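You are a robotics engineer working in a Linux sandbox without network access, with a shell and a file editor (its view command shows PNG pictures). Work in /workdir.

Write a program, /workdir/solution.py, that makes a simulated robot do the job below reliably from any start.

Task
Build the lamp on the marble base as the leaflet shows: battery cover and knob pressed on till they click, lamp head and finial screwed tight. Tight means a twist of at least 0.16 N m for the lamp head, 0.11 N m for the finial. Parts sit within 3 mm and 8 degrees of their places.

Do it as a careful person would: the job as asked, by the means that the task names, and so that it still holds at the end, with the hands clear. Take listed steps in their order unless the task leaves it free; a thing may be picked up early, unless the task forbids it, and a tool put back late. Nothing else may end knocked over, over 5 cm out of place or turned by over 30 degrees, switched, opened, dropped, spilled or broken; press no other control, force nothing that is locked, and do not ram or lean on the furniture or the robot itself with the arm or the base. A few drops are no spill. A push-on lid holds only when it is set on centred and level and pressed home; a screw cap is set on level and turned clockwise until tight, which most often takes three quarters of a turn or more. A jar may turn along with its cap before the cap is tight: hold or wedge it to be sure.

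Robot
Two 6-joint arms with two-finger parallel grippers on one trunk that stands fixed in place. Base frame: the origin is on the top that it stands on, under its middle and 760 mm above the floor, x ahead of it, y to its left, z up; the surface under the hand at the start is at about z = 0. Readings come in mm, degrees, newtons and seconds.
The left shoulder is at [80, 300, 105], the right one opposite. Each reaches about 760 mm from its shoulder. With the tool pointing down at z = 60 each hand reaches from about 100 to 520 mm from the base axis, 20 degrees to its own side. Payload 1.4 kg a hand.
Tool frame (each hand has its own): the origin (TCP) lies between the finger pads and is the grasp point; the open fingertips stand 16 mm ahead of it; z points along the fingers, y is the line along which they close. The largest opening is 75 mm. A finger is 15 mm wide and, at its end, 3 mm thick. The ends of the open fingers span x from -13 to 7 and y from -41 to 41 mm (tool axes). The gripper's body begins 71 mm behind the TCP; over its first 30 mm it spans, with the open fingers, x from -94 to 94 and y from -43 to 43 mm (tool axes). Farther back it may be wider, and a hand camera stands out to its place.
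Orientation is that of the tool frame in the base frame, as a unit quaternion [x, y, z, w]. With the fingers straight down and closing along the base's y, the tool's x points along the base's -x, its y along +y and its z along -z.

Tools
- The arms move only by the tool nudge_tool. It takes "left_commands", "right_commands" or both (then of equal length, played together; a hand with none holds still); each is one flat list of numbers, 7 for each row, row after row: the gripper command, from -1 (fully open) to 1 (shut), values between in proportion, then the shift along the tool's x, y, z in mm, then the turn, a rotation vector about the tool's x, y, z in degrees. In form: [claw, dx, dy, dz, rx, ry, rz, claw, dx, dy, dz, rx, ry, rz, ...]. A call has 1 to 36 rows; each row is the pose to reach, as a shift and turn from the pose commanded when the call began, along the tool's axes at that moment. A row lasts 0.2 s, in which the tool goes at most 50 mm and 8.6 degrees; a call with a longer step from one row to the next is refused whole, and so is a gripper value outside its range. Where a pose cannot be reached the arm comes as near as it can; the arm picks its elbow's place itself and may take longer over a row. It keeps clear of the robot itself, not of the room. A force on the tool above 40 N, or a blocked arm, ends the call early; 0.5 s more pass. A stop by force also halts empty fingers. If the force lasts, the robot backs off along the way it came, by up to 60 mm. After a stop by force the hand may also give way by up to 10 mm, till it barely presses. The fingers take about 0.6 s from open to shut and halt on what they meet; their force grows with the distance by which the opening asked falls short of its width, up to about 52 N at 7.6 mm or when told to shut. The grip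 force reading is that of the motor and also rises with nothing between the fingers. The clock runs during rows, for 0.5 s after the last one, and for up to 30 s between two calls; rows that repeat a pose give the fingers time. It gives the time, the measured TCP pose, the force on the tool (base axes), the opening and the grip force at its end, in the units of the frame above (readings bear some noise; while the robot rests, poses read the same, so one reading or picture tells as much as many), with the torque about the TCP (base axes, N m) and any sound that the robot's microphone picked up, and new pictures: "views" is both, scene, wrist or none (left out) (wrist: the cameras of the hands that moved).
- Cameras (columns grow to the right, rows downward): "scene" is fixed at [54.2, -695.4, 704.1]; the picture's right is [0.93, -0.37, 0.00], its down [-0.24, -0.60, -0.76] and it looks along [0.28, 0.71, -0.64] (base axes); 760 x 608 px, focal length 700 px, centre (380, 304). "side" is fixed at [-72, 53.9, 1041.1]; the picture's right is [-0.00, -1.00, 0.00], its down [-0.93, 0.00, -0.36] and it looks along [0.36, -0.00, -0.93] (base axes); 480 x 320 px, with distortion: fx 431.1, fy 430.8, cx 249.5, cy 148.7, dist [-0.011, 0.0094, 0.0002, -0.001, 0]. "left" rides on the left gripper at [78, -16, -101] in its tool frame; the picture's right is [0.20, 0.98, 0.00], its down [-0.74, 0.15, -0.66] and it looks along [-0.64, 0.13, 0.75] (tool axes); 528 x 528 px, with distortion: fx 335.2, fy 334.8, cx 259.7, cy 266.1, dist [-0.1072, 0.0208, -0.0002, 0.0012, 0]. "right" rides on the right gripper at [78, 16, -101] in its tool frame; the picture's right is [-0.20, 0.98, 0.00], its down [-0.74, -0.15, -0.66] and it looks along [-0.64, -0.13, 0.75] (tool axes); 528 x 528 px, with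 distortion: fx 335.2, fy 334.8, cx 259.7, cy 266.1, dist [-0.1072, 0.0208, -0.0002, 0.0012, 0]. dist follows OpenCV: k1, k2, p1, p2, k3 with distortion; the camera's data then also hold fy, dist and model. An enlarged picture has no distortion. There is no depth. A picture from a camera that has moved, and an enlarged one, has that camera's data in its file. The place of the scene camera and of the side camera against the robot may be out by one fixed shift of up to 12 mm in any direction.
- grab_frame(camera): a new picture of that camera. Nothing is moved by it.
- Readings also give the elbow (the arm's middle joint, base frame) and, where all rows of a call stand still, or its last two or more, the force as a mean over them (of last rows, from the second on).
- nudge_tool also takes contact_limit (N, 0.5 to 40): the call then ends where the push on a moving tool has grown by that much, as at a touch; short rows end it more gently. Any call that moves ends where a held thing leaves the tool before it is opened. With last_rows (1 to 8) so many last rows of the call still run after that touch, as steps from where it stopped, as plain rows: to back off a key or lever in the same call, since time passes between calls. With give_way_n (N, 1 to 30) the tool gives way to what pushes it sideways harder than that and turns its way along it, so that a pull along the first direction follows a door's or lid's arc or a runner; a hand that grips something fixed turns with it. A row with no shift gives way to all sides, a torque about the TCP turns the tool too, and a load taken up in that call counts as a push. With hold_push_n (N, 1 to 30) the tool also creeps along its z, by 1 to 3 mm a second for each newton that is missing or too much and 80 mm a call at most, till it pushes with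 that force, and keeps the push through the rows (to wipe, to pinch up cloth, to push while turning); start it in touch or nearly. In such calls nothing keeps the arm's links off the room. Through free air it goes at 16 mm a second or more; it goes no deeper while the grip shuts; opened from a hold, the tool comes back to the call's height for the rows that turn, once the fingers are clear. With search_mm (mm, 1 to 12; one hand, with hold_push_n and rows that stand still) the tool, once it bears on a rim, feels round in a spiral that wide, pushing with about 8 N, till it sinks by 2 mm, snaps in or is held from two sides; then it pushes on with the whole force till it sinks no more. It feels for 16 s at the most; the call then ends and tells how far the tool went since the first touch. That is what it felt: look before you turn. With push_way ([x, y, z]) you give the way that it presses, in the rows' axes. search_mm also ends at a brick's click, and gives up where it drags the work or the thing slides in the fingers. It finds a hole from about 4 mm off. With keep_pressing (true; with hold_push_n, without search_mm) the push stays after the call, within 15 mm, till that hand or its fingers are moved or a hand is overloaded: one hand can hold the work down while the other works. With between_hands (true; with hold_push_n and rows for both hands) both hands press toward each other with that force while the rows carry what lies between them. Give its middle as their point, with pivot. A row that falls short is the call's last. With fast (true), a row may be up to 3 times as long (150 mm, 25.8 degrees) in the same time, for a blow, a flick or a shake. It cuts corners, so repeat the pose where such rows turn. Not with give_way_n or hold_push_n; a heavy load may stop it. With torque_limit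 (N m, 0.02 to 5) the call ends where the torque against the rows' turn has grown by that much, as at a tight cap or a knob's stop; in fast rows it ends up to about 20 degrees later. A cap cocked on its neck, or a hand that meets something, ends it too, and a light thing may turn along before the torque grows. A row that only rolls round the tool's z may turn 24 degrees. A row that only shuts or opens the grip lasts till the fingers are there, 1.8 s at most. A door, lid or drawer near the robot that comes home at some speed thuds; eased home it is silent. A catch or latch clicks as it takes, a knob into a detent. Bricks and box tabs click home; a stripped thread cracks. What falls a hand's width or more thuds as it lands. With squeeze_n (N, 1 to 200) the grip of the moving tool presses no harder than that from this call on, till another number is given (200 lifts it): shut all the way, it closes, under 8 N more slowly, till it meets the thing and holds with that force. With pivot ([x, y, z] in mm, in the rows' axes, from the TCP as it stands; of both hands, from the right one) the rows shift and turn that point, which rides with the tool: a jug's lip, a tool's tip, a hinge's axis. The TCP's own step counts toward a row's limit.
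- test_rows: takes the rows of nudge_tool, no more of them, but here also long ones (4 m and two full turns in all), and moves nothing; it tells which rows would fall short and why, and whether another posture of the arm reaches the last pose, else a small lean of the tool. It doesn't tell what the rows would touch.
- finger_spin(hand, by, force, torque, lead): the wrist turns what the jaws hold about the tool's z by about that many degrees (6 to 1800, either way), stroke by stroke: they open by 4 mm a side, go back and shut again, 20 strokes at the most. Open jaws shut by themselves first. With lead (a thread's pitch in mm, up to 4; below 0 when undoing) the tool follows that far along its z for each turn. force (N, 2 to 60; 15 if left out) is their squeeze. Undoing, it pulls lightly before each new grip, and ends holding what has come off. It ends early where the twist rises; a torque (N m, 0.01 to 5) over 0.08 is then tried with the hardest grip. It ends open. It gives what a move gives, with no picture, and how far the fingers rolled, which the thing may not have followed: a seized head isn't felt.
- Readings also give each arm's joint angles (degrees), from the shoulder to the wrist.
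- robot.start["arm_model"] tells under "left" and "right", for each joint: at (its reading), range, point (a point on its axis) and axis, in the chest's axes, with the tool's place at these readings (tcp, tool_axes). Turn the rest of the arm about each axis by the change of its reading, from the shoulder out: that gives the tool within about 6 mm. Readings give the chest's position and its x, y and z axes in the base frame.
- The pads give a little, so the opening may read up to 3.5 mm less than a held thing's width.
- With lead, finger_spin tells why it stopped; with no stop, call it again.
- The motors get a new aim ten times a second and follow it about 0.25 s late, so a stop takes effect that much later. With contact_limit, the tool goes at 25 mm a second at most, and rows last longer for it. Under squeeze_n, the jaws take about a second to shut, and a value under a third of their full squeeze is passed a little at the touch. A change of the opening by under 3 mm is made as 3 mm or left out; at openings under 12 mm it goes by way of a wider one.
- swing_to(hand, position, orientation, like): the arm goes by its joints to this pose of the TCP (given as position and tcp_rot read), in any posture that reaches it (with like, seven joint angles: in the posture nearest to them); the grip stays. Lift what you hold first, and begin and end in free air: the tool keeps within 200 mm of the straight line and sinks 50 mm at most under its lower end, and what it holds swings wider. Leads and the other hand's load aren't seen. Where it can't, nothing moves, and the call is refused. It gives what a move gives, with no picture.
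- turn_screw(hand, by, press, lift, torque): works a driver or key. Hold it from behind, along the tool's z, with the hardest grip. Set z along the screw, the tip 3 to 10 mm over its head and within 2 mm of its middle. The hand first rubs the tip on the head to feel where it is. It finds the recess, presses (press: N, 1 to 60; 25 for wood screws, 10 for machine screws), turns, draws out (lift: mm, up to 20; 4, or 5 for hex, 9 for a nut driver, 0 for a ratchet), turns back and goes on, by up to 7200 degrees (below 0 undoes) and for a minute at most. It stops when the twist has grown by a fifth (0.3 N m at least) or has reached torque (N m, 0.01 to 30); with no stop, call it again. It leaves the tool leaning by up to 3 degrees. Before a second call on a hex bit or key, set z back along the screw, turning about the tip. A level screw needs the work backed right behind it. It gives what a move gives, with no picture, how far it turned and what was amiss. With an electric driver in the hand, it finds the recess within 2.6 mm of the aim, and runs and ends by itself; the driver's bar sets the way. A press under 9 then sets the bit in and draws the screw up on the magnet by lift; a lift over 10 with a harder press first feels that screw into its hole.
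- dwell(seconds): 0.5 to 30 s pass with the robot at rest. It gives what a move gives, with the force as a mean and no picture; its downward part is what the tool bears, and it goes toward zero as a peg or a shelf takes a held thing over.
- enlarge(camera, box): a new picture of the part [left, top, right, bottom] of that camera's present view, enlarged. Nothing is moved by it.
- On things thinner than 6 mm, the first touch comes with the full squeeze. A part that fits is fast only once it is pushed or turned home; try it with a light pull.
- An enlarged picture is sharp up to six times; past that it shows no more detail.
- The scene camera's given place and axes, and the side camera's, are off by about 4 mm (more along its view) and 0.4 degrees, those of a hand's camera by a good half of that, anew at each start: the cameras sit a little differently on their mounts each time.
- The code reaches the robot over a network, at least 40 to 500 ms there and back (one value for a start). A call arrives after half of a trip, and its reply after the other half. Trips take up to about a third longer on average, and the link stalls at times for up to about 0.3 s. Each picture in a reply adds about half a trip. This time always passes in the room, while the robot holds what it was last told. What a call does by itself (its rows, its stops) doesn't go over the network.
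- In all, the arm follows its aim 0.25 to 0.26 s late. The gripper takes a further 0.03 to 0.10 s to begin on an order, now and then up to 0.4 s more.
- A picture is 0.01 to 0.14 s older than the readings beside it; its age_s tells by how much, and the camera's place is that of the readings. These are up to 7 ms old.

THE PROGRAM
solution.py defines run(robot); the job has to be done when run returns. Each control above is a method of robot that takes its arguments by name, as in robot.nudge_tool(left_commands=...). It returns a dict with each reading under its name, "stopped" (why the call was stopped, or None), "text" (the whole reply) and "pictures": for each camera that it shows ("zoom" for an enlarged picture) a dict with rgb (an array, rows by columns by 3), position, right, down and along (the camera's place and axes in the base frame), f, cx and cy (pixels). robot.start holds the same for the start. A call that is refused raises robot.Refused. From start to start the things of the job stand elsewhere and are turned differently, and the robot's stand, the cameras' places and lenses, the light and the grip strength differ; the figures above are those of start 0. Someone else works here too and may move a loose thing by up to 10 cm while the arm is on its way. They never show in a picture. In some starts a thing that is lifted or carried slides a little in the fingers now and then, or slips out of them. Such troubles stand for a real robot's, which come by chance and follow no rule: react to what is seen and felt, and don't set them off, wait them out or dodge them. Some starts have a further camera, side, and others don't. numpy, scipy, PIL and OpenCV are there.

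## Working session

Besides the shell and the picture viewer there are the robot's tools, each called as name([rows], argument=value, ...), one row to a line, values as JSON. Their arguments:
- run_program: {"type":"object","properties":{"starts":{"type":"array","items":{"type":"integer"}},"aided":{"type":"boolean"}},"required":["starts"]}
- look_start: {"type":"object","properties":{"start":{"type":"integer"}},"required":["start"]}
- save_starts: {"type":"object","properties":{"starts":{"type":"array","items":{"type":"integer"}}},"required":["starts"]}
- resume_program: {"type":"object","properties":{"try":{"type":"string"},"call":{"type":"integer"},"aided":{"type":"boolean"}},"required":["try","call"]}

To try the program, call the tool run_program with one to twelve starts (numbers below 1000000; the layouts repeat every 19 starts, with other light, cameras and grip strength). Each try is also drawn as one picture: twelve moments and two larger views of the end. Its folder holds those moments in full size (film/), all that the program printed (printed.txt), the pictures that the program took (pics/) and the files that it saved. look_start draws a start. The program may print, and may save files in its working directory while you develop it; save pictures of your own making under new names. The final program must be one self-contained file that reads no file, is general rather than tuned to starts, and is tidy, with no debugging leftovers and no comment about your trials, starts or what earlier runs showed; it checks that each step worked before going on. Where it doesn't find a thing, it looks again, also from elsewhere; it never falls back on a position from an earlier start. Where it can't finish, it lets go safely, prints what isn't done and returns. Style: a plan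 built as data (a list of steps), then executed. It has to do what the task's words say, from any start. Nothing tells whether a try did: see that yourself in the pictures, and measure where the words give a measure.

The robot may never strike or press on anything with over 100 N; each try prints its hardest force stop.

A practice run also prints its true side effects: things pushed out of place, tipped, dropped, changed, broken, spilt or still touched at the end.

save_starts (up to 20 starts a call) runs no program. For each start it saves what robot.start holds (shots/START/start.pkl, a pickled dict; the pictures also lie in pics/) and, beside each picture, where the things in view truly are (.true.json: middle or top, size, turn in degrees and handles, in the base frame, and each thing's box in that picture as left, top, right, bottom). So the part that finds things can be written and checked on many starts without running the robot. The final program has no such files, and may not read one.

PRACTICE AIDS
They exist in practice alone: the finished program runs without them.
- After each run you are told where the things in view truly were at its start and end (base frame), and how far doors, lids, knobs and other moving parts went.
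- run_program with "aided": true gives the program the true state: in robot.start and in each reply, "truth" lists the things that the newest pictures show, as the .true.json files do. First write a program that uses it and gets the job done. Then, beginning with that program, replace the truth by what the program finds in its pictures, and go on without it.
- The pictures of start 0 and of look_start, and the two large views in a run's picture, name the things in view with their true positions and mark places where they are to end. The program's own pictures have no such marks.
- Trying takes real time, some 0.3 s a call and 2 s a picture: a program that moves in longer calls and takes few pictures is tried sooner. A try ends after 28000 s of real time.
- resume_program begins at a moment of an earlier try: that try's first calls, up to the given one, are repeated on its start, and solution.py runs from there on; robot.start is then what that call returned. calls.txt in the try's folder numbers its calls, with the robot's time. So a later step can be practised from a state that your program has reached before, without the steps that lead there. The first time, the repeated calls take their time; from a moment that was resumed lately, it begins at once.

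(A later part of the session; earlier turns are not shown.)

```bash
cd /workdir/dev && cat src/35* src/40* src/45*
```

```text
# ---------------------------------------------------------------- fitting

FAINT_EDGE, CLEAR_EDGE, RUN = 0.012, 0.04, 6.0


def refine(misses, spreads, scales, values=None, worth=1.0):
    """The values that make the misses small. Their spreads hold them near zero; misses over a scale count less."""
    spreads = np.asarray(spreads, float)
    values = np.zeros(len(spreads)) if values is None else values
    for scale in scales:
        now = misses(values)
        slope = np.array([misses(values + step) - now for step in np.diag(spreads) * 1e-4]).T * 1e4
        weights = worth / (scale ** 2 + now ** 2)
        firmness = slope.T @ (weights[:, None] * slope) + np.eye(len(spreads))
        values = values - spreads * np.linalg.solve(firmness, slope.T @ (weights * now) + values / spreads)
    misses(values)
    return values


class Outline:
    """The edges that a placed solid should show in a view, and what the picture has beside them."""

    def __init__(self, view, solid, frame, others=(), chosen=None):
        points, runs = solid.outline(apply(inverse(frame), view.eye))
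        kept = view.sees(apply(frame, points), others, own=solid)
        if chosen is not None:
            kept &= chosen(points)
        self.view, self.frame, self.points = view, frame, points[kept]
        self.pixels = view.project(apply(frame, self.points))
        runs = view.project(apply(frame, self.points + runs[kept])) - self.pixels
        self.normals = unit(runs)[:, ::-1] * [1, -1]
        self.pixel_size = np.linalg.norm(apply(frame, self.points) - view.eye, axis=1) / view.focal[0]
        self.lengths = np.linalg.norm(runs, axis=1) * self.pixel_size
        self.steps = self.heights = self.clarity = self.found = self.strength = None

    def __len__(self):
        return len(self.points)

    def scan(self, reach, blur):
        """Measures how clear an edge there is at each distance, up to so many mm, beside the expected ones."""
        size = np.median(self.pixel_size)
        blur = max(blur / size, 0.8)
        count = int(np.ceil(max(reach / size, 2.0) / (0.6 * blur)))
        self.steps = np.arange(-count, count + 1) * 0.6 * blur
        trails = self.pixels[:, None] + self.steps[:, None] * self.normals[:, None]
        across, down = (sample(image, trails) for image in self.view.slopes(blur))
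        through = across * self.normals[:, None, :1] + down * self.normals[:, None, 1:]
        apart = (self.pixels[:, None] - self.pixels) * size
        sideways = (apart * self.normals).sum(2)
        near = np.exp(-(apart ** 2).sum(2) / RUN ** 2 - sideways ** 2 + 10 * (self.normals @ self.normals.T - 1))
        near = near * self.lengths + 1e-9
        near /= near.sum(1, keepdims=True)
        self.heights = np.linalg.norm(np.tensordot(near, through, 1), axis=2)
        clutter = near @ (across ** 2 + down ** 2).sum(2)
        self.clarity = self.heights ** 3 / (clutter + FAINT_EDGE ** 2) / (self.heights + CLEAR_EDGE)
        return self

    def seek(self, reach):
        """Takes the best edge near each expected one."""
        self.scan(reach, reach / 5)
        before, here, after = self.heights[:, :-2], self.heights[:, 1:-1], self.heights[:, 2:]
        clarity = self.clarity[:, 1:-1] * (here >= before) * (here > after)
        best = np.arange(len(self)), (clarity * np.exp(-(self.steps[1:-1] / self.steps[-1]) ** 2)).argmax(1)
        part = (before - after)[best] / np.minimum(2 * (before - 2 * here + after)[best], -1e-9)
        self.found = self.steps[1:-1][best[1]] + np.clip(part, -0.5, 0.5) * (self.steps[1] - self.steps[0])
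        self.strength = clarity[best] * self.lengths
        return self

    def offsets(self, frame):
        return ((self.view.project(apply(frame, self.points)) - self.pixels) * self.normals).sum(1)

    def misses(self, frame):
        """How far, in mm, the solid's edges lie from those found."""
        return (self.offsets(frame) - self.found) * self.pixel_size

    def votes(self, changes):
        """The length of clear edge that agrees with each of these changes of the pose."""
        slope = np.array([self.offsets(moved(self.frame, step)) for step in np.eye(6)])
        places = np.rint((changes @ slope - self.steps[0]) / (self.steps[1] - self.steps[0])).astype(int)
        clarity = np.pad(self.clarity, ((0, 0), (1, 1)))
        return clarity[np.arange(len(self)), np.clip(places + 1, 0, len(self.steps) + 1)] @ self.lengths


def outlines(views, solid, frame, others=(), chosen=None):
    found = [Outline(view, solid, frame, others, chosen) for view in views]
    return [outline for outline in found if len(outline) > 5]


def moved(frame, values):
    """The pose, shifted by the first three values and turned by the last three about its own origin."""
    return pose(frame[:3, 3] + values[:3], turn(values[3:]) @ frame[:3, :3])


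def best_change(shown, spans, grain, size, axes):
    """The change of pose within the spans along the axes, on a grid as fine as the grain, that suits the outlines best."""
    levers = np.r_[1, 1, 1, np.full(3, np.radians(size))]
    counts = np.ceil(np.array(spans) * levers / grain).astype(int)
    grid = np.array(list(itertools.product(*[range(-n, n + 1) for n in counts])))
    changes = (grid * grain / levers) @ np.kron(np.eye(2), axes.T)
    votes = sum(edges.scan(np.linalg.norm(counts) * grain, grain).votes(changes) for edges in shown) + 1e-6
    return changes[np.argmax(votes * (1 - 0.1 * (grid ** 2).sum(1) / (counts @ counts)))]


def search(views, solid, frame, spans, grain, others=(), axes=np.eye(3)):
    return moved(frame, best_change(outlines(views, solid, frame, others), spans, grain, solid.size, axes))


def fit(views, solid, guess, spreads, reaches, others=(), start=None, axes=np.eye(3)):
    """The pose that fits the edges in the pictures best, as far from the guess as the spreads along the axes allow."""
    start = guess if start is None else start
    spreads, along = np.maximum(spreads, 1e-3), np.kron(np.eye(2), axes)
    values = np.r_[(start - guess)[:3, 3], turn_of(start @ inverse(guess))] @ along
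    for reach in reaches:
        found = [each.seek(reach) for each in outlines(views, solid, moved(guess, along @ values), others)]
        if not found:
            raise Trouble("a thing is not in the picture")
        values = refine(lambda values: np.concatenate([each.misses(moved(guess, along @ values)) for each in found]),
                        spreads, [reach, reach / 3, reach / 5], values, 0.1 * np.concatenate([each.strength for each in found]))
    return moved(guess, along @ values)


def anchor(view, known, guide, others):
    """The sideways shift of a view's camera that makes known solids, and above all the guide, appear where they are."""
    axes, before = view.pose[:3, :3], view.eye
    shown = [edges for thing in known for edges in outlines([view], *thing, others)]
    if sum(edges.lengths.sum() for edges in shown) > 20:
        view.pose = shifted(view.pose, -best_change(shown, [7, 7, 0, 0, 0, 0], 0.8, 1, axes)[:3])
    if sum(edges.lengths.sum() for edges in outlines([view], *guide, others)) > 15:
        seen = fit([view], *guide, [2, 2, 0, 0, 0, 0], [1.3, 0.9, 0.6], others, axes=axes)
        view.pose = shifted(view.pose, (guide[1] - seen)[:3, 3])
    log('    anchor', (view.eye - before) @ axes, 'support', round(support([view], *guide, 0.4, others), 2))  # DEV
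    return view.eye - before


def support(views, solid, frame, grain, others=()):
    """The share of the solid's outline that the pictures show as clear edges."""
    shown = outlines(views, solid, frame, others)
    agreeing = sum(edges.scan(grain, grain).votes(np.zeros((1, 6)))[0] for edges in shown)
    return agreeing / (sum(edges.lengths.sum() for edges in shown) + 10)


# ---------------------------------------------------------------- calibration

# For each arm: its joint offsets, camera mount, stand, sag and backlash, as they usually are and as they spread.
USUAL_ERRORS = np.r_[np.zeros(12), 3, 0, -4, 0, -1, 0, USUAL_SAG[2:5], USUAL_BACKLASH]
ERROR_SPREADS = np.r_[2.5, 1.2, 2.5, 2.5, 2.5, 3.5, np.full(3, 2.5), np.full(3, 0.3), 7, 4, 3, 0.25, 0.4, 0.1,
                      0.3, 0.15, 0.3, np.full(6, 0.04)]


def set_errors(chains, views, values):
    """Gives each chain its errors, which are the usual ones and these values."""
    for chain, own in zip(chains, USUAL_ERRORS + values.reshape(len(chains), -1)):
        foot = pose(chain.points[0])
        chain.offsets = own[:6]
        chain.mount = moved(np.eye(4), own[6:12])
        chain.stand = moved(foot, own[12:18]) @ inverse(foot)
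        chain.sag = np.r_[0, 0, own[18:21], 0]
        chain.backlash = own[21:]
    for view in views:
        view.place()


def track_features(views):
    """Rows of (view, track, column, row) for the features that several views share."""
    finder, matcher, found = cv2.SIFT_create(contrastThreshold=0.02), cv2.BFMatcher(), []
    for view in views:
        keys, marks = finder.detectAndCompute(cv2.cvtColor(view.rgb, cv2.COLOR_RGB2GRAY), None)
        pixels = np.array([key.pt for key in keys]).reshape(-1, 2) - 0.25
        free = view.sees(view.eye + 500 * view.rays(pixels), margin=5)
        found.append((pixels[free], marks[free]))
    leader = {}

    def lead(feature):
        while leader.setdefault(feature, feature) != feature:
            feature = leader[feature]
        return feature

    for a, b in itertools.combinations(range(len(views)), 2):
        if min(len(found[a][0]), len(found[b][0])) < 15:
            continue
        pairs = np.array([(best.queryIdx, best.trainIdx) for best, second in
                          matcher.knnMatch(found[a][1], found[b][1], k=2) if best.distance < 0.72 * second.distance])
        if len(pairs) < 15:
            continue
        planes = [(found[k][0][pairs[:, side]] - views[k].centre) / views[k].focal for side, k in enumerate((a, b))]
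        agree = cv2.findEssentialMat(*planes, np.eye(3), cv2.RANSAC, 0.999, 0.002)[1]
        if agree is not None and agree.sum() >= 12:
            for first, second in pairs[agree[:, 0] > 0]:
                leader[lead((a, first))] = lead((b, second))
    groups = {}
    for feature in list(leader):
        groups.setdefault(lead(feature), []).append(feature)
    tracks = [group for group in groups.values() if len(group) >= 3 and len({v for v, _ in group}) == len(group)]
    return np.array([(v, number, *found[v][0][k]) for number, group in enumerate(tracks) for v, k in group])


def ray_misses(views, rows):
    """By how many pixels each feature's ray misses the point where the rays of its track meet, and that point."""
    view, track = rows[:, 0].astype(int), np.unique(rows[:, 1], return_inverse=True)[1]
    eyes, rays = np.array([v.eye for v in views])[view], np.zeros((len(rows), 3))
    for number, v in enumerate(views):
        rays[view == number] = v.rays(rows[view == number, 2:])
    across = np.eye(3) - rays[:, :, None] * rays[:, None, :]
    matrix, vector = np.tile(1e-6 * np.eye(3), (track.max() + 1, 1, 1)), np.zeros((track.max() + 1, 3, 1))
    np.add.at(matrix, track, across)
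    np.add.at(vector, track, across @ eyes[:, :, None])
    points = np.linalg.solve(matrix, vector)[track, :, 0]
    return (unit(points - eyes) - rays) * views[0].focal[0], points


# ---------------------------------------------------------------- moving an arm

WIDEST = 75.0
STIFFNESS = np.radians([80.0, 80.0, 80.0, 10.0, 10.0, 10.0])
FRICTION = np.array([0.43, 0.2, 1.0, 0.62, 0.68, 0.8])
FRICTION_BY_LOAD = np.array([0.0, 0.26, 0.0, 0.47, 0.6, 0.0])
DROOP = np.array([0.0, 0.08, 0.17, 0.0, 0.0, 0.0])
TAP_SCATTER = np.array([0.07, 0.13, 0.09, 0.08, 0.07, 0.07])
PULSE_YIELD = 0.55
JOINT_LEVERS = np.array([8.0, 8.0, 7.0, 6.0, 6.0, 5.0])
EACH = np.arange(6)


class Arm:
    """One arm, led by its joints: each is commanded ahead of its goal by what its friction holds back."""

    def __init__(self, robot, side):
        self.robot, self.side = robot, side
        self.chain = Chain(robot.start["arm_model"][side], pose(robot.start["chest position"]))
        self.q = self.chain.at.copy()
        self.slack = np.zeros(6)
        self.opening = self.asked_opening = WIDEST
        self.command = self.chain.read_pose(self.q)
        self.lag, self.breakaway = np.array([DROOP, -DROOP]), np.zeros((2, 6))
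        self.rest = np.array([10.0, -35.0, 100.0, 65.0, 90.0, 0.0])
        self.load, self.weight = None, 0.0
        self.reply = robot.start
        self.sounds = ""

    def state(self):
        return ArmState(self.chain, self.q, self.slack, self.opening)

    def tool(self):
        return self.chain.true_pose(self.q, self.slack)

    def bodies(self, tool=None, opening=None):
        """The hand with its camera and its load, where it is or at another pose."""
        tool = self.tool() if tool is None else tool
        carried = [(self.load[0], tool @ self.load[1])] if self.load else []
        return hand_bodies(tool, self.opening if opening is None else opening) + [(CAMERA, tool)] + carried

    def links(self, q):
        """The hand and the forearm in a posture."""
        return self.bodies(self.chain.true_pose(q)) + [(FOREARM, self.chain.forearm(q))]

    def drag(self, q, ways):
        """How far each joint, moving in these ways, stays behind its command."""
        return FRICTION + FRICTION_BY_LOAD * np.abs(self.chain.loads(q)) + self.lag[(ways > 0).astype(int), EACH]

    def take(self, reply):
        q = np.array(reply[f"{self.side}_joint angles"], float)[JOINTS]
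        slope, rounding = self.chain.jacobian(q)[:3], reply[f"{self.side}_position"] - self.chain.read_pose(q)[:3, 3]
        q += np.linalg.solve(slope.T @ slope + 8 * np.eye(6), slope.T @ rounding)
        self.slack = np.clip(self.slack + (q - self.q) / np.maximum(self.chain.backlash, 0.01), -1, 1)
        self.q, self.opening, self.reply = q, reply[f"{self.side}_opening"], reply
        self.sounds += "".join(str(value) for key, value in reply.items() if "sound" in key)

    def rows(self, commands):
        """The rows of a call for these joint commands, and the pose that they end in."""
        rows, last, back = [], self.command, inverse(self.command)
        for q in commands:
            target = self.chain.read_pose(q + self.pushing(q, self.weight * UP))
            step = inverse(last) @ target
            count = int(max(np.linalg.norm(step[:3, 3]) / 49, np.linalg.norm(turn_of(step)) / 8.4)) + 1
            for k in range(count):
                row = back @ between(last, target, (k + 1) / count)
                rows.append([1 - 2 * self.asked_opening / WIDEST, *row[:3, 3], *turn_of(row)])
            last = target
        return np.ravel(rows).tolist(), last

    def send(self, commands, **options):
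        """Plays the joint commands; an early stop is trouble."""
        for first in range(0, len(commands), 30):
            rows, last = self.rows(commands[first:first + 30])
            self.take(self.robot.nudge_tool(**{f"{self.side}_commands": rows}, **options))
            self.command = last
            log('   send', self.side, len(rows) // 7, self.reply['time_s'], self.tool()[:3, 3], 'lag', commands[-1] - self.q, 'F', self.reply[self.side + '_wrist_force'], self.opening, self.reply['stopped'] or '', [(k, v) for k, v in self.reply.items() if 'reach' in k or 'sound' in k] or '', [l for l in self.reply['text'].splitlines() if any(w in l.lower() for w in ('click', 'thud', 'sound', 'crack'))] or '')  # DEV
            if self.reply["stopped"]:
                self.command = self.chain.read_pose(self.q)
                raise Trouble(f"the {self.side} arm was stopped: {self.reply['stopped']}")

    def swing(self, q):
        """Goes to a posture by an absolute order, after which the commanded pose is known exactly."""
        self.command = self.chain.read_pose(q)
        self.take(self.robot.swing_to(
            hand=self.side, position=self.command[:3, 3].tolist(), like=np.insert(q, 2, 0).tolist(),
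            orientation=Rotation.from_matrix(self.command[:3, :3]).as_quat().tolist()))

    def course(self, postures, pace):
        """Joint angles row by row along the postures, at most about pace mm apart, eased at both ends."""
        postures = np.array([self.q, *postures])
        along = np.r_[0, np.cumsum(np.linalg.norm(np.diff(postures, axis=0) * JOINT_LEVERS, axis=1) + 1e-6)]
        count = int(along[-1] / pace) + 3
        speeds = np.minimum(np.minimum(np.arange(count) + 0.7, np.arange(count)[::-1] + 0.4), 2.5)
        marks = np.cumsum(speeds) / speeds.sum() * along[-1]
        return np.array([np.interp(marks, along, column) for column in postures.T]).T

    def leads(self, course):
        """For each row of a course, the way that each joint is moving: -1, 0 or 1."""
        ways, heading, anchor = np.zeros_like(course), np.zeros(6), self.q.copy()
        for joint in EACH:
            begun = 0
            for row, angle in enumerate(course[:, joint]):
                if (angle - anchor[joint]) * heading[joint] >= 0 and heading[joint]:
                    anchor[joint], begun = angle, row + 1
                elif abs(angle - anchor[joint]) > 0.3:
                    heading[joint], anchor[joint] = np.sign(angle - anchor[joint]), angle
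                    ways[begun:row, joint], begun = heading[joint], row + 1
                ways[row, joint] = heading[joint]
        return ways

    def follow(self, postures, pace=40.0, push=0.0, free=True, **options):
        """Moves through the postures, pushing down with so many N; in free air it learns from where it comes to rest."""
        course, before = self.course(postures, pace), self.q
        ways = self.leads(course)
        commands = [q + way * self.drag(q, way) + self.pushing(q, -push * UP) for q, way in zip(course, ways)]
        self.send([*commands, commands[-1]], **options)
        if free:
            sure = (ways[-1] * (course[-1] - course[max(-6, -len(course))]) > 0.6) & (np.abs(self.q - before) > 1)
            self.learn(self.lag, ways[-1], 0.5 * np.clip(ways[-1] * (course[-1] - self.q), -0.3, 0.3) * sure)
        log('     follow short', ways[-1] * (course[-1] - self.q), 'ways', ways[-1])  # DEV
        return commands[-1] - self.q

    @staticmethod
    def learn(table, ways, change):
        index = (ways > 0).astype(int), EACH
        table[index] = np.clip(table[index] + change * np.abs(ways), -0.5, 1.0)

    def line(self, target, start=None, q=None):
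        """The postures along a straight line of the tool, or None."""
        start, q = (self.tool(), self.q) if start is None else (start, q)
        step = inverse(start) @ target
        count = int(max(np.linalg.norm(step[:3, 3]) / 15, np.linalg.norm(turn_of(step)) / 5)) + 1
        postures = []
        for k in range(count):
            q = self.chain.solve(between(start, target, (k + 1) / count), q)
            if q is None:
                return None
            postures.append(q)
        return postures

    def glide(self, target, pace=25.0, **options):
        """Moves the tool along a straight line."""
        postures = self.line(target)
        if postures is None:
            raise Trouble(f"the {self.side} arm does not reach {target[:3, 3].round()}")
        self.follow(postures, pace, **options)

    def settle(self, target, point, within, tries=8):
        """Taps the joints, in steps finer than their friction allows otherwise, till the tool has the pose.

        The tolerances are those of a point in the tool frame: sideways, in height, in lean and in heading."""
        within = np.array(within)[[0, 0, 1, 2, 2, 3]]
        for count in range(tries + 1):
            tool = self.tool()
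            miss = np.r_[apply(target, point) - apply(tool, point), turn_of(target @ inverse(tool))] / within
            log('     settle miss', miss * within)  # DEV
            if np.abs(miss).max() < 1 + 0.06 * count:
                return True
            if count < tries:
                self.tap(fewest_steps(self.chain.jacobian(self.q, apply(tool, point)) / within[:, None], miss))
        return False

    def tap(self, wanted):
        """Moves each joint by about so much, with a short pulse past its friction."""
        ways, before = np.sign(wanted), self.q
        wanted = np.abs(wanted) + np.abs(ways) * self.chain.backlash * (1 - ways * self.slack)
        small, drag = wanted < 0.6, self.drag(before, ways)
        pulse = ways * (drag + np.where(small, self.breakaway[(ways > 0).astype(int), EACH] + wanted / PULSE_YIELD, wanted))
        rest = ways * np.where(small, wanted, drag + wanted)
        self.send([before + pulse, before + pulse, before + rest, before + rest])
        gone = ways * (self.q - before)
        short = np.clip(0.6 * (wanted - gone) / PULSE_YIELD, -0.3, 0.3)
        self.learn(self.breakaway, ways, np.where(gone < 0.03, 0.12 + 0.5 * wanted, short) * small)
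        self.learn(self.lag, ways, 0.4 * short * ~small)
        log('     tap', wanted * ways, 'gone', self.q - before)  # DEV

    def set_opening(self, opening, **options):
        """Works the fingers and leaves the arm as it is."""
        self.asked_opening = float(np.clip(opening, 0, WIDEST))
        row = [1 - 2 * self.asked_opening / WIDEST, 0, 0, 0, 0, 0, 0]
        self.take(self.robot.nudge_tool(**{f"{self.side}_commands": row * (2 if opening else 6)}, **options))
        log('   fingers', self.side, self.reply['time_s'], self.opening, self.reply[self.side + '_grip_force'], self.tool()[:3, 3], self.reply['stopped'] or '', [(k, v) for k, v in self.reply.items() if 'sound' in k] or '')  # DEV

    def pushing(self, q, force, point=PAD):
        """The joint commands, beyond a posture, with which a point in the tool frame pushes with this force."""
        return self.chain.jacobian(q, apply(self.chain.read_pose(q), point))[:3].T @ force / np.radians(1000) / STIFFNESS


def fewest_steps(slope, miss):
    """Joint steps that take most of the miss away, with as few and as sure-footed joints as will do."""
    scatter = TAP_SCATTER * np.linalg.norm(slope, axis=0)
    best, steps = np.inf, np.zeros(6)
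    for count in range(1, 7):
        for joints in map(list, itertools.combinations(EACH, count)):
            part = slope[:, joints]
            step = np.linalg.solve(part.T @ part + np.diag((scatter[joints] * 3) ** 2), part.T @ miss)
            left = ((miss - part @ step) ** 2).sum() + (scatter[joints] ** 2 * (1 + 9 * step ** 2) + 0.02).sum()
            if left < best:
                best, steps = left, np.zeros(6)
                steps[joints] = step
    return steps
```

```bash
cd /workdir/dev && cat src/50* src/52* src/55* src/58*
```

```text
# ---------------------------------------------------------------- the things on the table

SLAB_TOP, ROD_TOP, WELL, STEM = 30.0, 170.0, (0.0, -52.0), (0.0, 52.0)
BASE = Solid([box(110, 150, 0, SLAB_TOP),
              lathe([(4, SLAB_TOP), (4, ROD_TOP - 2.3), (2.8, ROD_TOP)], 24),
              lathe([(3, SLAB_TOP), (3, SLAB_TOP + 8), (2.5, SLAB_TOP + 8.5)], 16, STEM)],
             [(oblong(54, 22, SLAB_TOP, WELL), UP)])
TRAY_FLOOR = 5.0
RAILS = [box(330, 6, 0, 11, (0, 117)), box(330, 6, 0, 11, (0, -117)), box(6, 240, 0, 11, (162, 0)),
         box(6, 240, 0, 11, (-162, 0))]
TRAY = Solid(RAILS + [box(329, 239, 0, TRAY_FLOOR)], [(oblong(318, 228, TRAY_FLOOR), UP)], spacing=4)
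TRAY_RIM = Solid(RAILS, spacing=4)
TRAY_BESIDE_BASE = {"left": (-40.0, 230.0), "right": (-30.0, -235.0)}

# Room that the hands keep out of: behind the base, where the leaflet leans, and past the trays.
BEHIND_BASE = Solid([np.array([[x, y, z] for x, z in ((132, 0), (400, 0), (400, 290), (305, 290)) for y in (-225, 225)])],
                    spacing=15)
PAST_TRAY = {"left": Solid([box(400, 200, 0, 270, (260, 265)), box(400, 200, 0, 230, (-100, 335))], spacing=15),
             "right": Solid([box(700, 200, 0, 100, (0, -360))], spacing=15)}
UNSEEN_PARTS = Solid([box(470, 380, 0, 95)], spacing=15)
MAST = Solid([lathe([(65, 0), (65, 60)], 12), box(120, 70, 0, 500, (-30, 0))], spacing=15)
ARM_FOOT = Solid([lathe([(62, 0), (62, 150)], 12)], spacing=10)


# ---------------------------------------------------------------- the parts

ALL_ROUND = range(0, 360, 15)
FLATS = np.arange(22.5, 360, 45)
STEEP = (40, 36, 43, 32, 28)
GENTLE = (15, 22, 8, 30, 38)
LYING_TILTS = (-22, -14, -6, 1, 8, 20, 34, 43)

# Colours, as the middle and the spread of the three tones.
BRASS = (2.9, 0.57, -0.12), (0.3, 0.1, 0.05)
AMBER = (2.85, 0.58, 0.0), (0.2, 0.1, 0.04)
GREEN = (2.77, 0.0, -0.23), (0.2, 0.12, 0.08)
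RED = (2.78, 0.58, 0.27), (0.2, 0.15, 0.07)
RUST = (2.78, 0.55, 0.14), (0.2, 0.15, 0.06)
BLUE = (2.8, -0.38, 0.02), (0.25, 0.15, 0.06)
WHITE = (3.15, 0.08, 0.0), (0.13, 0.1, 0.04)
BLACK = (2.58, 0.03, 0.0), (0.13, 0.08, 0.04)


@dataclass(eq=False)
class Part:
    """A part's shape, upright on its own origin, and how it is held."""
    solid: Solid
    colour: tuple
    period: float               # the turn about its axis after which it is the same again; 0 if it is round
    width: float                # between the fingers
    tips: float                 # the height of the fingertips over its foot
    tilts: tuple                # of the grips, the best one first
    headings: object = ALL_ROUND    # of the grips, in its own frame
    leans: tuple = (0,)         # the turns about its x at which it comes to rest
    weight: float = 0.0         # in N

    def grip(self, heading, tilt):
        """The tool's pose in the part's frame."""
        axes = hand_axes(heading, tilt)
        return pose((self.tips - ((TIP_CORNERS - PAD) @ axes[2]).min()) * UP, axes) @ pose(-PAD)

    def grips(self, frame):
        """For the part in this pose, each way to grip it: the tool's pose in its frame, its width there, and a cost."""
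        if lean_of(frame) < 40:
            for (rank, tilt), heading in itertools.product(enumerate(self.tilts), self.headings):
                yield self.grip(heading, tilt), self.width, rank
            return
        corners, belly = apply(frame, self.solid.corners), apply(frame, [0, 0, min(self.solid.height / 2, self.tips + 7)])
        for flip, tilt in itertools.product((0, 180), LYING_TILTS):
            axes = hand_axes(heading_of(frame[:3, 2]) + flip, tilt)
            lift = max(0, corners[:, 2].min() + 1.5 - belly[2] - ((TIP_CORNERS - PAD) @ axes[2]).min())
            yield inverse(frame) @ pose(belly + lift * UP, axes) @ pose(-PAD), np.ptp(corners @ axes[:, 1]), 0

    def resting(self, place, yaw, lean=0):
        """Its pose when it rests with its lower body over a place on a level top."""
        axes = turn([0, 0, yaw]) @ turn([lean, 0, 0])
        return pose(place - 8 * axes[:, 2] * [1, 1, 0] - (self.solid.corners @ axes[2]).min() * UP, axes)


def drilled(profile, hole, sides=48):
    rims = [(circle(hole, profile[-1][1], sides), UP), (circle(hole, 0, sides), -UP)]
    return Solid([lathe(profile, sides)], rims, 1)


def chamfered(radius, height, chamfer, hole, sides=48):
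    return drilled([(radius - chamfer, 0), (radius, chamfer), (radius, height - chamfer), (radius - chamfer, height)],
                   hole, sides)


def block(radius, height, colour):
    return Part(chamfered(radius, height, 5, 5, 8), colour, 45, 2 * radius * np.cos(np.pi / 8), 3, STEEP, FLATS)


RING = Part(chamfered(12, 10, 1, 5), BRASS, 0, 24, 1.5, STEEP)
PARTS = {
    "battery pack": Part(Solid([box(52, 20, 0, 22)], (), 1), BLUE, 180, 20, 13.5, GENTLE, (0, 180), (0, 90)),
    "dimmer knob": Part(Solid([lathe([(12, 0), (12, 15.5), (10.5, 17)])], (), 1), BLACK, 0, 24, 4, GENTLE),
    "battery cover": Part(Solid([box(61, 29, 0, 16)], (), 1), BRASS, 180, 29, 4, GENTLE, (0, 180)),
    "column foot": Part(drilled([(22, 0), (22, 8), (17, 10), (11, 11.4), (5, 12)], 4.8), BRASS, 0, 44, 1.5, STEEP),
    "clear block": block(26, 26, WHITE),
    "amber block": block(23, 24, AMBER),
    "green block": block(19, 20, GREEN),
    "first ring": RING, "second ring": RING, "third ring": RING,
    "red bead": Part(chamfered(16, 18, 5, 4.8), RED, 0, 32, 2.5, STEEP),
    "lamp head": Part(Solid([lathe([(20, 0), (20, 15.5)]), lathe([(14, 15.5), (14, 21.5)]),
                             lathe([(10.2, 21.5), (10.2, 61.5)]), lathe([(2.8, 61.5), (2.8, 82)], 24)],
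                            [(circle(4.5, 0), -UP)], 1), BRASS, 0, 40, 1.5, (42, 38), leans=(102, 0)),
    "diffuser tube": Part(drilled([(19, 0), (19, 42)], 15.2), WHITE, 0, 38, 4, (42, 46, 38)),
    "lampshade": Part(Solid([lathe([(75, 0), (58, 78)], 64), lathe([(12, 76), (12, 87)])],
                            [(circle(3.6, 87), UP), (circle(56, 78, 64), UP)]), RUST, 0, 24, 79.5, (58, 54, 62)),
    "finial": Part(Solid([lathe([(8, 0), (8, 5)]), lathe([(11.7, 5), (11.7, 15.7), (8, 21.2), (0.5, 23)])], (), 1),
                   BRASS, 0, 23.4, 5.5, (44, 47, 40)),
}


# ---------------------------------------------------------------- both arms among the things

SIDES = {"left": 1, "right": -1}
ELBOW_ROOM = 40.0
RAISINGS = [(0, 10, -10), (10, 0, -10), (12, 10, -10), (25, 0, -10), (25, 10, 0), (40, -10, 0), (40, 10, 0), (10, 25, 0)]


class Rig:
    """The arms and their cameras, and what is known to stand around them."""

    def __init__(self, robot):
        self.robot = robot
        self.arms = {side: Arm(robot, side) for side in SIDES}
        self.lenses = {side: self.view(arm, robot.start["pictures"][side]) for side, arm in self.arms.items()}
        self.random = np.random.default_rng(0)
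        self.things = {"mast": (MAST, np.eye(4))}
        for side, arm in self.arms.items():
            self.things[f"{side} foot"] = ARM_FOOT, pose([*arm.chain.points[0, :2], 0])

    def other(self, arm):
        return self.arms["left" if arm.side == "right" else "right"]

    def view(self, arm, picture):
        keep(arm, picture, self)  # DEV
        return View(picture, arm.state(), [each.state() for each in self.arms.values()])

    def foresee(self, arm, q):
        """The view that an arm's camera would have at these joint angles, without a picture of its own."""
        view = copy.copy(self.lenses[arm.side])
        view.state = ArmState(arm.chain, q, arm.slack, arm.opening)
        view.states = [view.state, self.other(arm).state()]
        view.place()
        return view

    def look(self, arm):
        return self.view(arm, self.robot.grab_frame(camera=arm.side)["pictures"][arm.side])

    def look_closely(self, arm, point, width):
        """An enlarged view that is so many mm wide around a point."""
        lens = self.foresee(arm, arm.q)
        plane = (lens.project(point) - lens.centre) / lens.focal
        middle = lens.centre + lens.focal * plane / (1 + 0.1 * min(plane @ plane, 1))
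        limit = lens.rgb.shape[0]
        half = np.clip(width / 2 * lens.focal[0] / np.linalg.norm(point - lens.eye), limit / 12, limit / 2)
        corner = np.clip(middle - half, 0, limit - 2 * half)
        reply = self.robot.enlarge(camera=arm.side, box=[int(value) for value in (*corner, *(corner + 2 * half))])
        return self.view(arm, reply["pictures"]["zoom"])

    def gap(self, arm, q, enough=30.0, without=()):
        """How near the hand, with its load, comes to anything in this posture; the other arm counts as wider than it is."""
        links, other = arm.links(q), self.other(arm)
        lowest = min(apply(frame, solid.corners)[:, 2].min() for solid, frame in links)
        things = [thing for name, thing in self.things.items() if name not in without]
        least = clearance(links[:-1], things, min(enough, lowest))
        return clearance(links, other.links(other.q), least + ELBOW_ROOM) - ELBOW_ROOM

    def comfort(self, arm, tool, opening, without=()):
        """How well an empty hand can work at a pose close to things, or minus infinity if it cannot."""
        q = arm.chain.solve(tool)
        if q is None or arm.chain.room(q) < 0.5:
            return -np.inf
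        palm, *fingers = hand_bodies(tool, opening)
        things = [thing for name, thing in self.things.items() if name not in without]
        body_gap = clearance([palm, (CAMERA, tool)], things, min(20, apply(tool, CAMERA.corners)[:, 2].min()))
        if body_gap < 4:
            return -np.inf
        finger_gap = clearance(fingers, [(TRAY_RIM if solid is TRAY else solid, frame) for solid, frame in things], 8)
        if finger_gap < 0.8:
            return -np.inf
        across = max(0, -SIDES[arm.side] * heading_of(tool[:3, 3] - arm.chain.points[0]) - 25)
        return -10 / finger_gap - 40 / body_gap - 10 / (1 + min(arm.chain.room(q), 15)) - abs(q[4] - 90) / 30 - across / 15

    def posture(self, arm, tool, gap=25.0):
        """The joint angles for a pose that is well clear of everything, or None."""
        q = arm.chain.solve(tool)
        return q if q is not None and arm.chain.room(q) > 2 and self.gap(arm, q, gap) >= gap else None

    def vantage(self, arm, point, merit, count=30):
        """The posture, of the present one and some that look at a point, whose view has the most merit."""
        on_tool, bearing = self.lenses[arm.side].on_tool, heading_of(point - arm.chain.points[0])

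        def drawn():
            askew, tilt, distance, up, aside = self.random.uniform([-75, 10, 220, 8, -12], [75, 70, 330, 26, 12])
            axes = hand_axes(bearing + askew, tilt)
            return self.posture(arm, pose(point - axes @ (on_tool[:3, 3] + distance * turn([aside, -up, 0])[:, 2]), axes))

        found = list(itertools.islice((q for q in (drawn() for _ in range(50 * count)) if q is not None), count))
        if self.gap(arm, arm.q) >= 18:
            found.append(arm.q)
        if not found:
            raise Trouble(f"the {arm.side} hand finds no place to look from")
        return max(found, key=lambda q: merit(self.foresee(arm, q)) * (1.3 if q is arm.q else 1))

    def route(self, arm, goal, margin=22.0):
        """The shortest of some plain ways to a posture that keeps clear of everything, as postures."""
        def gap(q):
            return self.gap(arm, q, margin)

        def length(first, second):
            return np.linalg.norm((nodes[first] - nodes[second]) * JOINT_LEVERS)

        @functools.cache
        def free(first, second):
            count = int(length(first, second) / 18) + 2
            for k in sorted(range(1, count + 1), key=lambda k: abs(k - count / 2)):
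                q = nodes[first] + (nodes[second] - nodes[first]) * k / count
                needed = min(margin, *(end_gap - 1.5 + 0.1 * np.linalg.norm((q - end) * JOINT_LEVERS) for end, end_gap in ends))
                if gap(q) < needed:
                    return False
            return True

        ends = [(arm.q, gap(arm.q)), (goal, gap(goal))]
        raised = [[end - [0, back, up, tip, 0, 0] for back, up, tip in RAISINGS
                   if arm.chain.room(end - [0, back, up, tip, 0, 0]) > 0] for end, _ in ends]
        nodes = [arm.q, goal, *raised[0], *raised[1], arm.rest]
        near_start, near_goal, rest = range(2, 2 + len(raised[0])), range(2 + len(raised[0]), len(nodes) - 1), len(nodes) - 1
        ways = [[node for node in (0, first, middle, last, 1) if node is not None]
                for first in (None, *near_start) for middle in (None, rest) for last in (None, *near_goal)]
        for path in sorted(ways, key=lambda path: sum(map(length, path, path[1:])) + 20 * len(path)):
            if all(map(free, path, path[1:])):
                return [nodes[node] for node in path[1:]]
        raise Trouble(f"the {arm.side} arm finds no free way")

    def go(self, arm, goal):
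        """Moves an arm to a posture, clear of everything."""
        if goal is None:
            raise Trouble(f"the {arm.side} arm does not reach that far")
        if np.abs(goal - arm.q).max() > 1.2:
            arm.follow(self.route(arm, goal), 28.0 if arm.load else 40.0)


# ---------------------------------------------------------------- finding the parts

PLAN_STEP = 3.0
WELL_SEEN, BARELY_SEEN = 0.33, 0.25
FLOORS = {"left tray": TRAY_FLOOR, "right tray": TRAY_FLOOR, "base": SLAB_TOP}


class Finder:
    """Finds loose parts by their colours in a plan of the table, and then by their edges."""

    def __init__(self, things, views):
        self.things, self.views = things, views
        grid = np.mgrid[40:680:PLAN_STEP, -620:620:PLAN_STEP, 0:1].transpose(1, 2, 3, 0)
        self.shape, self.ground = grid.shape[:2], floor_under(things, grid.reshape(-1, 3))
        self.weights = [view.merits(self.ground + 15 * UP) for view in views]

    def spots(self, part):
        """The places where the part's colour stands out most, each with its share of that colour."""
        points = self.ground + min(0.7 * part.solid.height, 30) * UP
        total, likeness = sum(self.weights) + 0.02, np.zeros(len(points))
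        for view, weights in zip(self.views, self.weights):
            seen = weights > 0
            colours = tones(sample(view.rgb, view.project(points).reshape(*self.shape, 2)).reshape(-1, 3)[seen])
            likeness[seen] += weights[seen] * resemblance(colours, part.colour)
        size = 0.5 * part.solid.radius / PLAN_STEP
        inner, outer = (cv2.GaussianBlur((likeness / total).reshape(self.shape), (0, 0), blur) for blur in (size, 2.5 * size))
        contrast = inner - outer
        peaks = np.flatnonzero((contrast == cv2.dilate(contrast, np.ones((7, 7)))) & (contrast > max(0.03, 0.2 * contrast.max())))
        return [(self.ground[peak], inner.flat[peak]) for peak in peaks[np.argsort(-contrast.flat[peaks])[:12]]]

    def best_views(self, point, count):
        merits = np.array([view.merits(point[None])[0] for view in self.views])
        return [self.views[k] for k in np.argsort(-merits)[:count] if merits[k] > 0]

    def sightings(self, part):
        """Poses that the part may have, each with a measure of how well the pictures show it there."""
        solid, rough = part.solid, []
        grain = max(2.5, solid.radius / 10)
        span = min(0.6 * solid.bound, 6 * grain)
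        for place, share in self.spots(part):
            views, tried = self.best_views(place + 9 * UP, 4), []
            for lean in part.leans:
                period = part.period or (360 if lean else 1)
                for yaw in np.arange(0, period, 22.5):
                    frame = part.resting(place, yaw, lean)
                    for _ in range(2 if solid.radius > 50 else 1):
                        frame = search(views, solid, frame, [span, span, 0, 0, 0, 11 * (period > 1)], grain)
                    tried.append((support(views, solid, frame, grain), share, frame))
            rough += sorted(tried, key=lambda each: -each[0])[:len(part.leans)]
        found = []
        for _, share, frame in sorted(rough, key=lambda each: -each[0] * each[1] ** 0.3)[:6]:
            views, turns = self.best_views(apply(frame, solid.middle), 10), bool(part.period or lean_of(frame) > 20)
            lowest = apply(frame, solid.corners)[:, 2].min()
            frame = shifted(frame, (floor_under(self.things, frame[None, :3, 3])[0, 2] - lowest) * UP)
            frame = search(views, solid, frame, [1.5 * grain, 1.5 * grain, 0, 0, 0, 6 * turns], grain / 2)
            if support(views, solid, frame, grain / 2) > 0.1:
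                frame = fit(views, solid, frame, [3, 3, 0.4, 0.7, 0.7, 5 * turns], [grain, 2, 1.5])
                found.append((support(views, solid, frame, 1.0) * min(1, share / 0.3) ** 0.4, frame))
        return found

    def by_label(self, part, frame):
        """The pose, of the four that look alike, in which the printed face of the battery is its top."""
        strip = np.array([[x, y, part.solid.height] for x in range(-15, 16) for y in range(-4, 5)])

        def print_share(frame):
            points, printed, seen = apply(frame, strip), 0.1 + 0.03 * frame[2, 2], 1.0
            for view in self.views:
                weights = view.merits(points) * (unit(view.eye - points) @ frame[:3, 2] > 0.3) / 10
                reds = sample(view.rgb, view.project(points)[None])[0, :, 0]
                printed += weights @ (reds > 1.3 * np.percentile(reds, 25) + 12)
                seen += weights.sum()
            return printed / seen

        return max((turned(frame, roll * frame[:3, 0], apply(frame, part.solid.middle)) for roll in (0, 90, 180, 270)), key=print_share)

    def find(self, names):
        """Enters these parts among the things, the surest first, and returns those that it did not find."""
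        missing = list(names)
        seen = [(sure, part, frame) for part in dict.fromkeys(PARTS[name] for name in names) for sure, frame in self.sightings(part)]
        self.seen = seen  # DEV
        for sure, part, frame in sorted(seen, key=lambda each: -each[0]):
            name = next((name for name in missing if PARTS[name] is part), None)
            known = [thing for other, thing in self.things.items() if other in PARTS and other not in missing]
            if name and sure > WELL_SEEN and clearance([(part.solid, frame)], known) > -2.5:
                frame = self.by_label(part, frame) if name == "battery pack" else frame
                log('  found', name, frame[:3, 3], round(heading_of(frame[:3, 0])), round(lean_of(frame)), round(sure, 2))  # DEV
                self.things[name] = part.solid, frame
                missing.remove(name)
        return missing


def floor_under(things, points):
    """The points, dropped onto the table, a tray or the base."""
    points = points * [1, 1, 0]
    for name, height in FLOORS.items():
        solid, frame = things[name]
        points[(np.abs(apply(inverse(frame), points)) < solid.corners.max(0) - 2).all(1), 2] = height
    return points


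def resemblance(colours, colour):
    return np.exp(-0.5 * (((colours - colour[0]) / colour[1]) ** 2).sum(-1))
```

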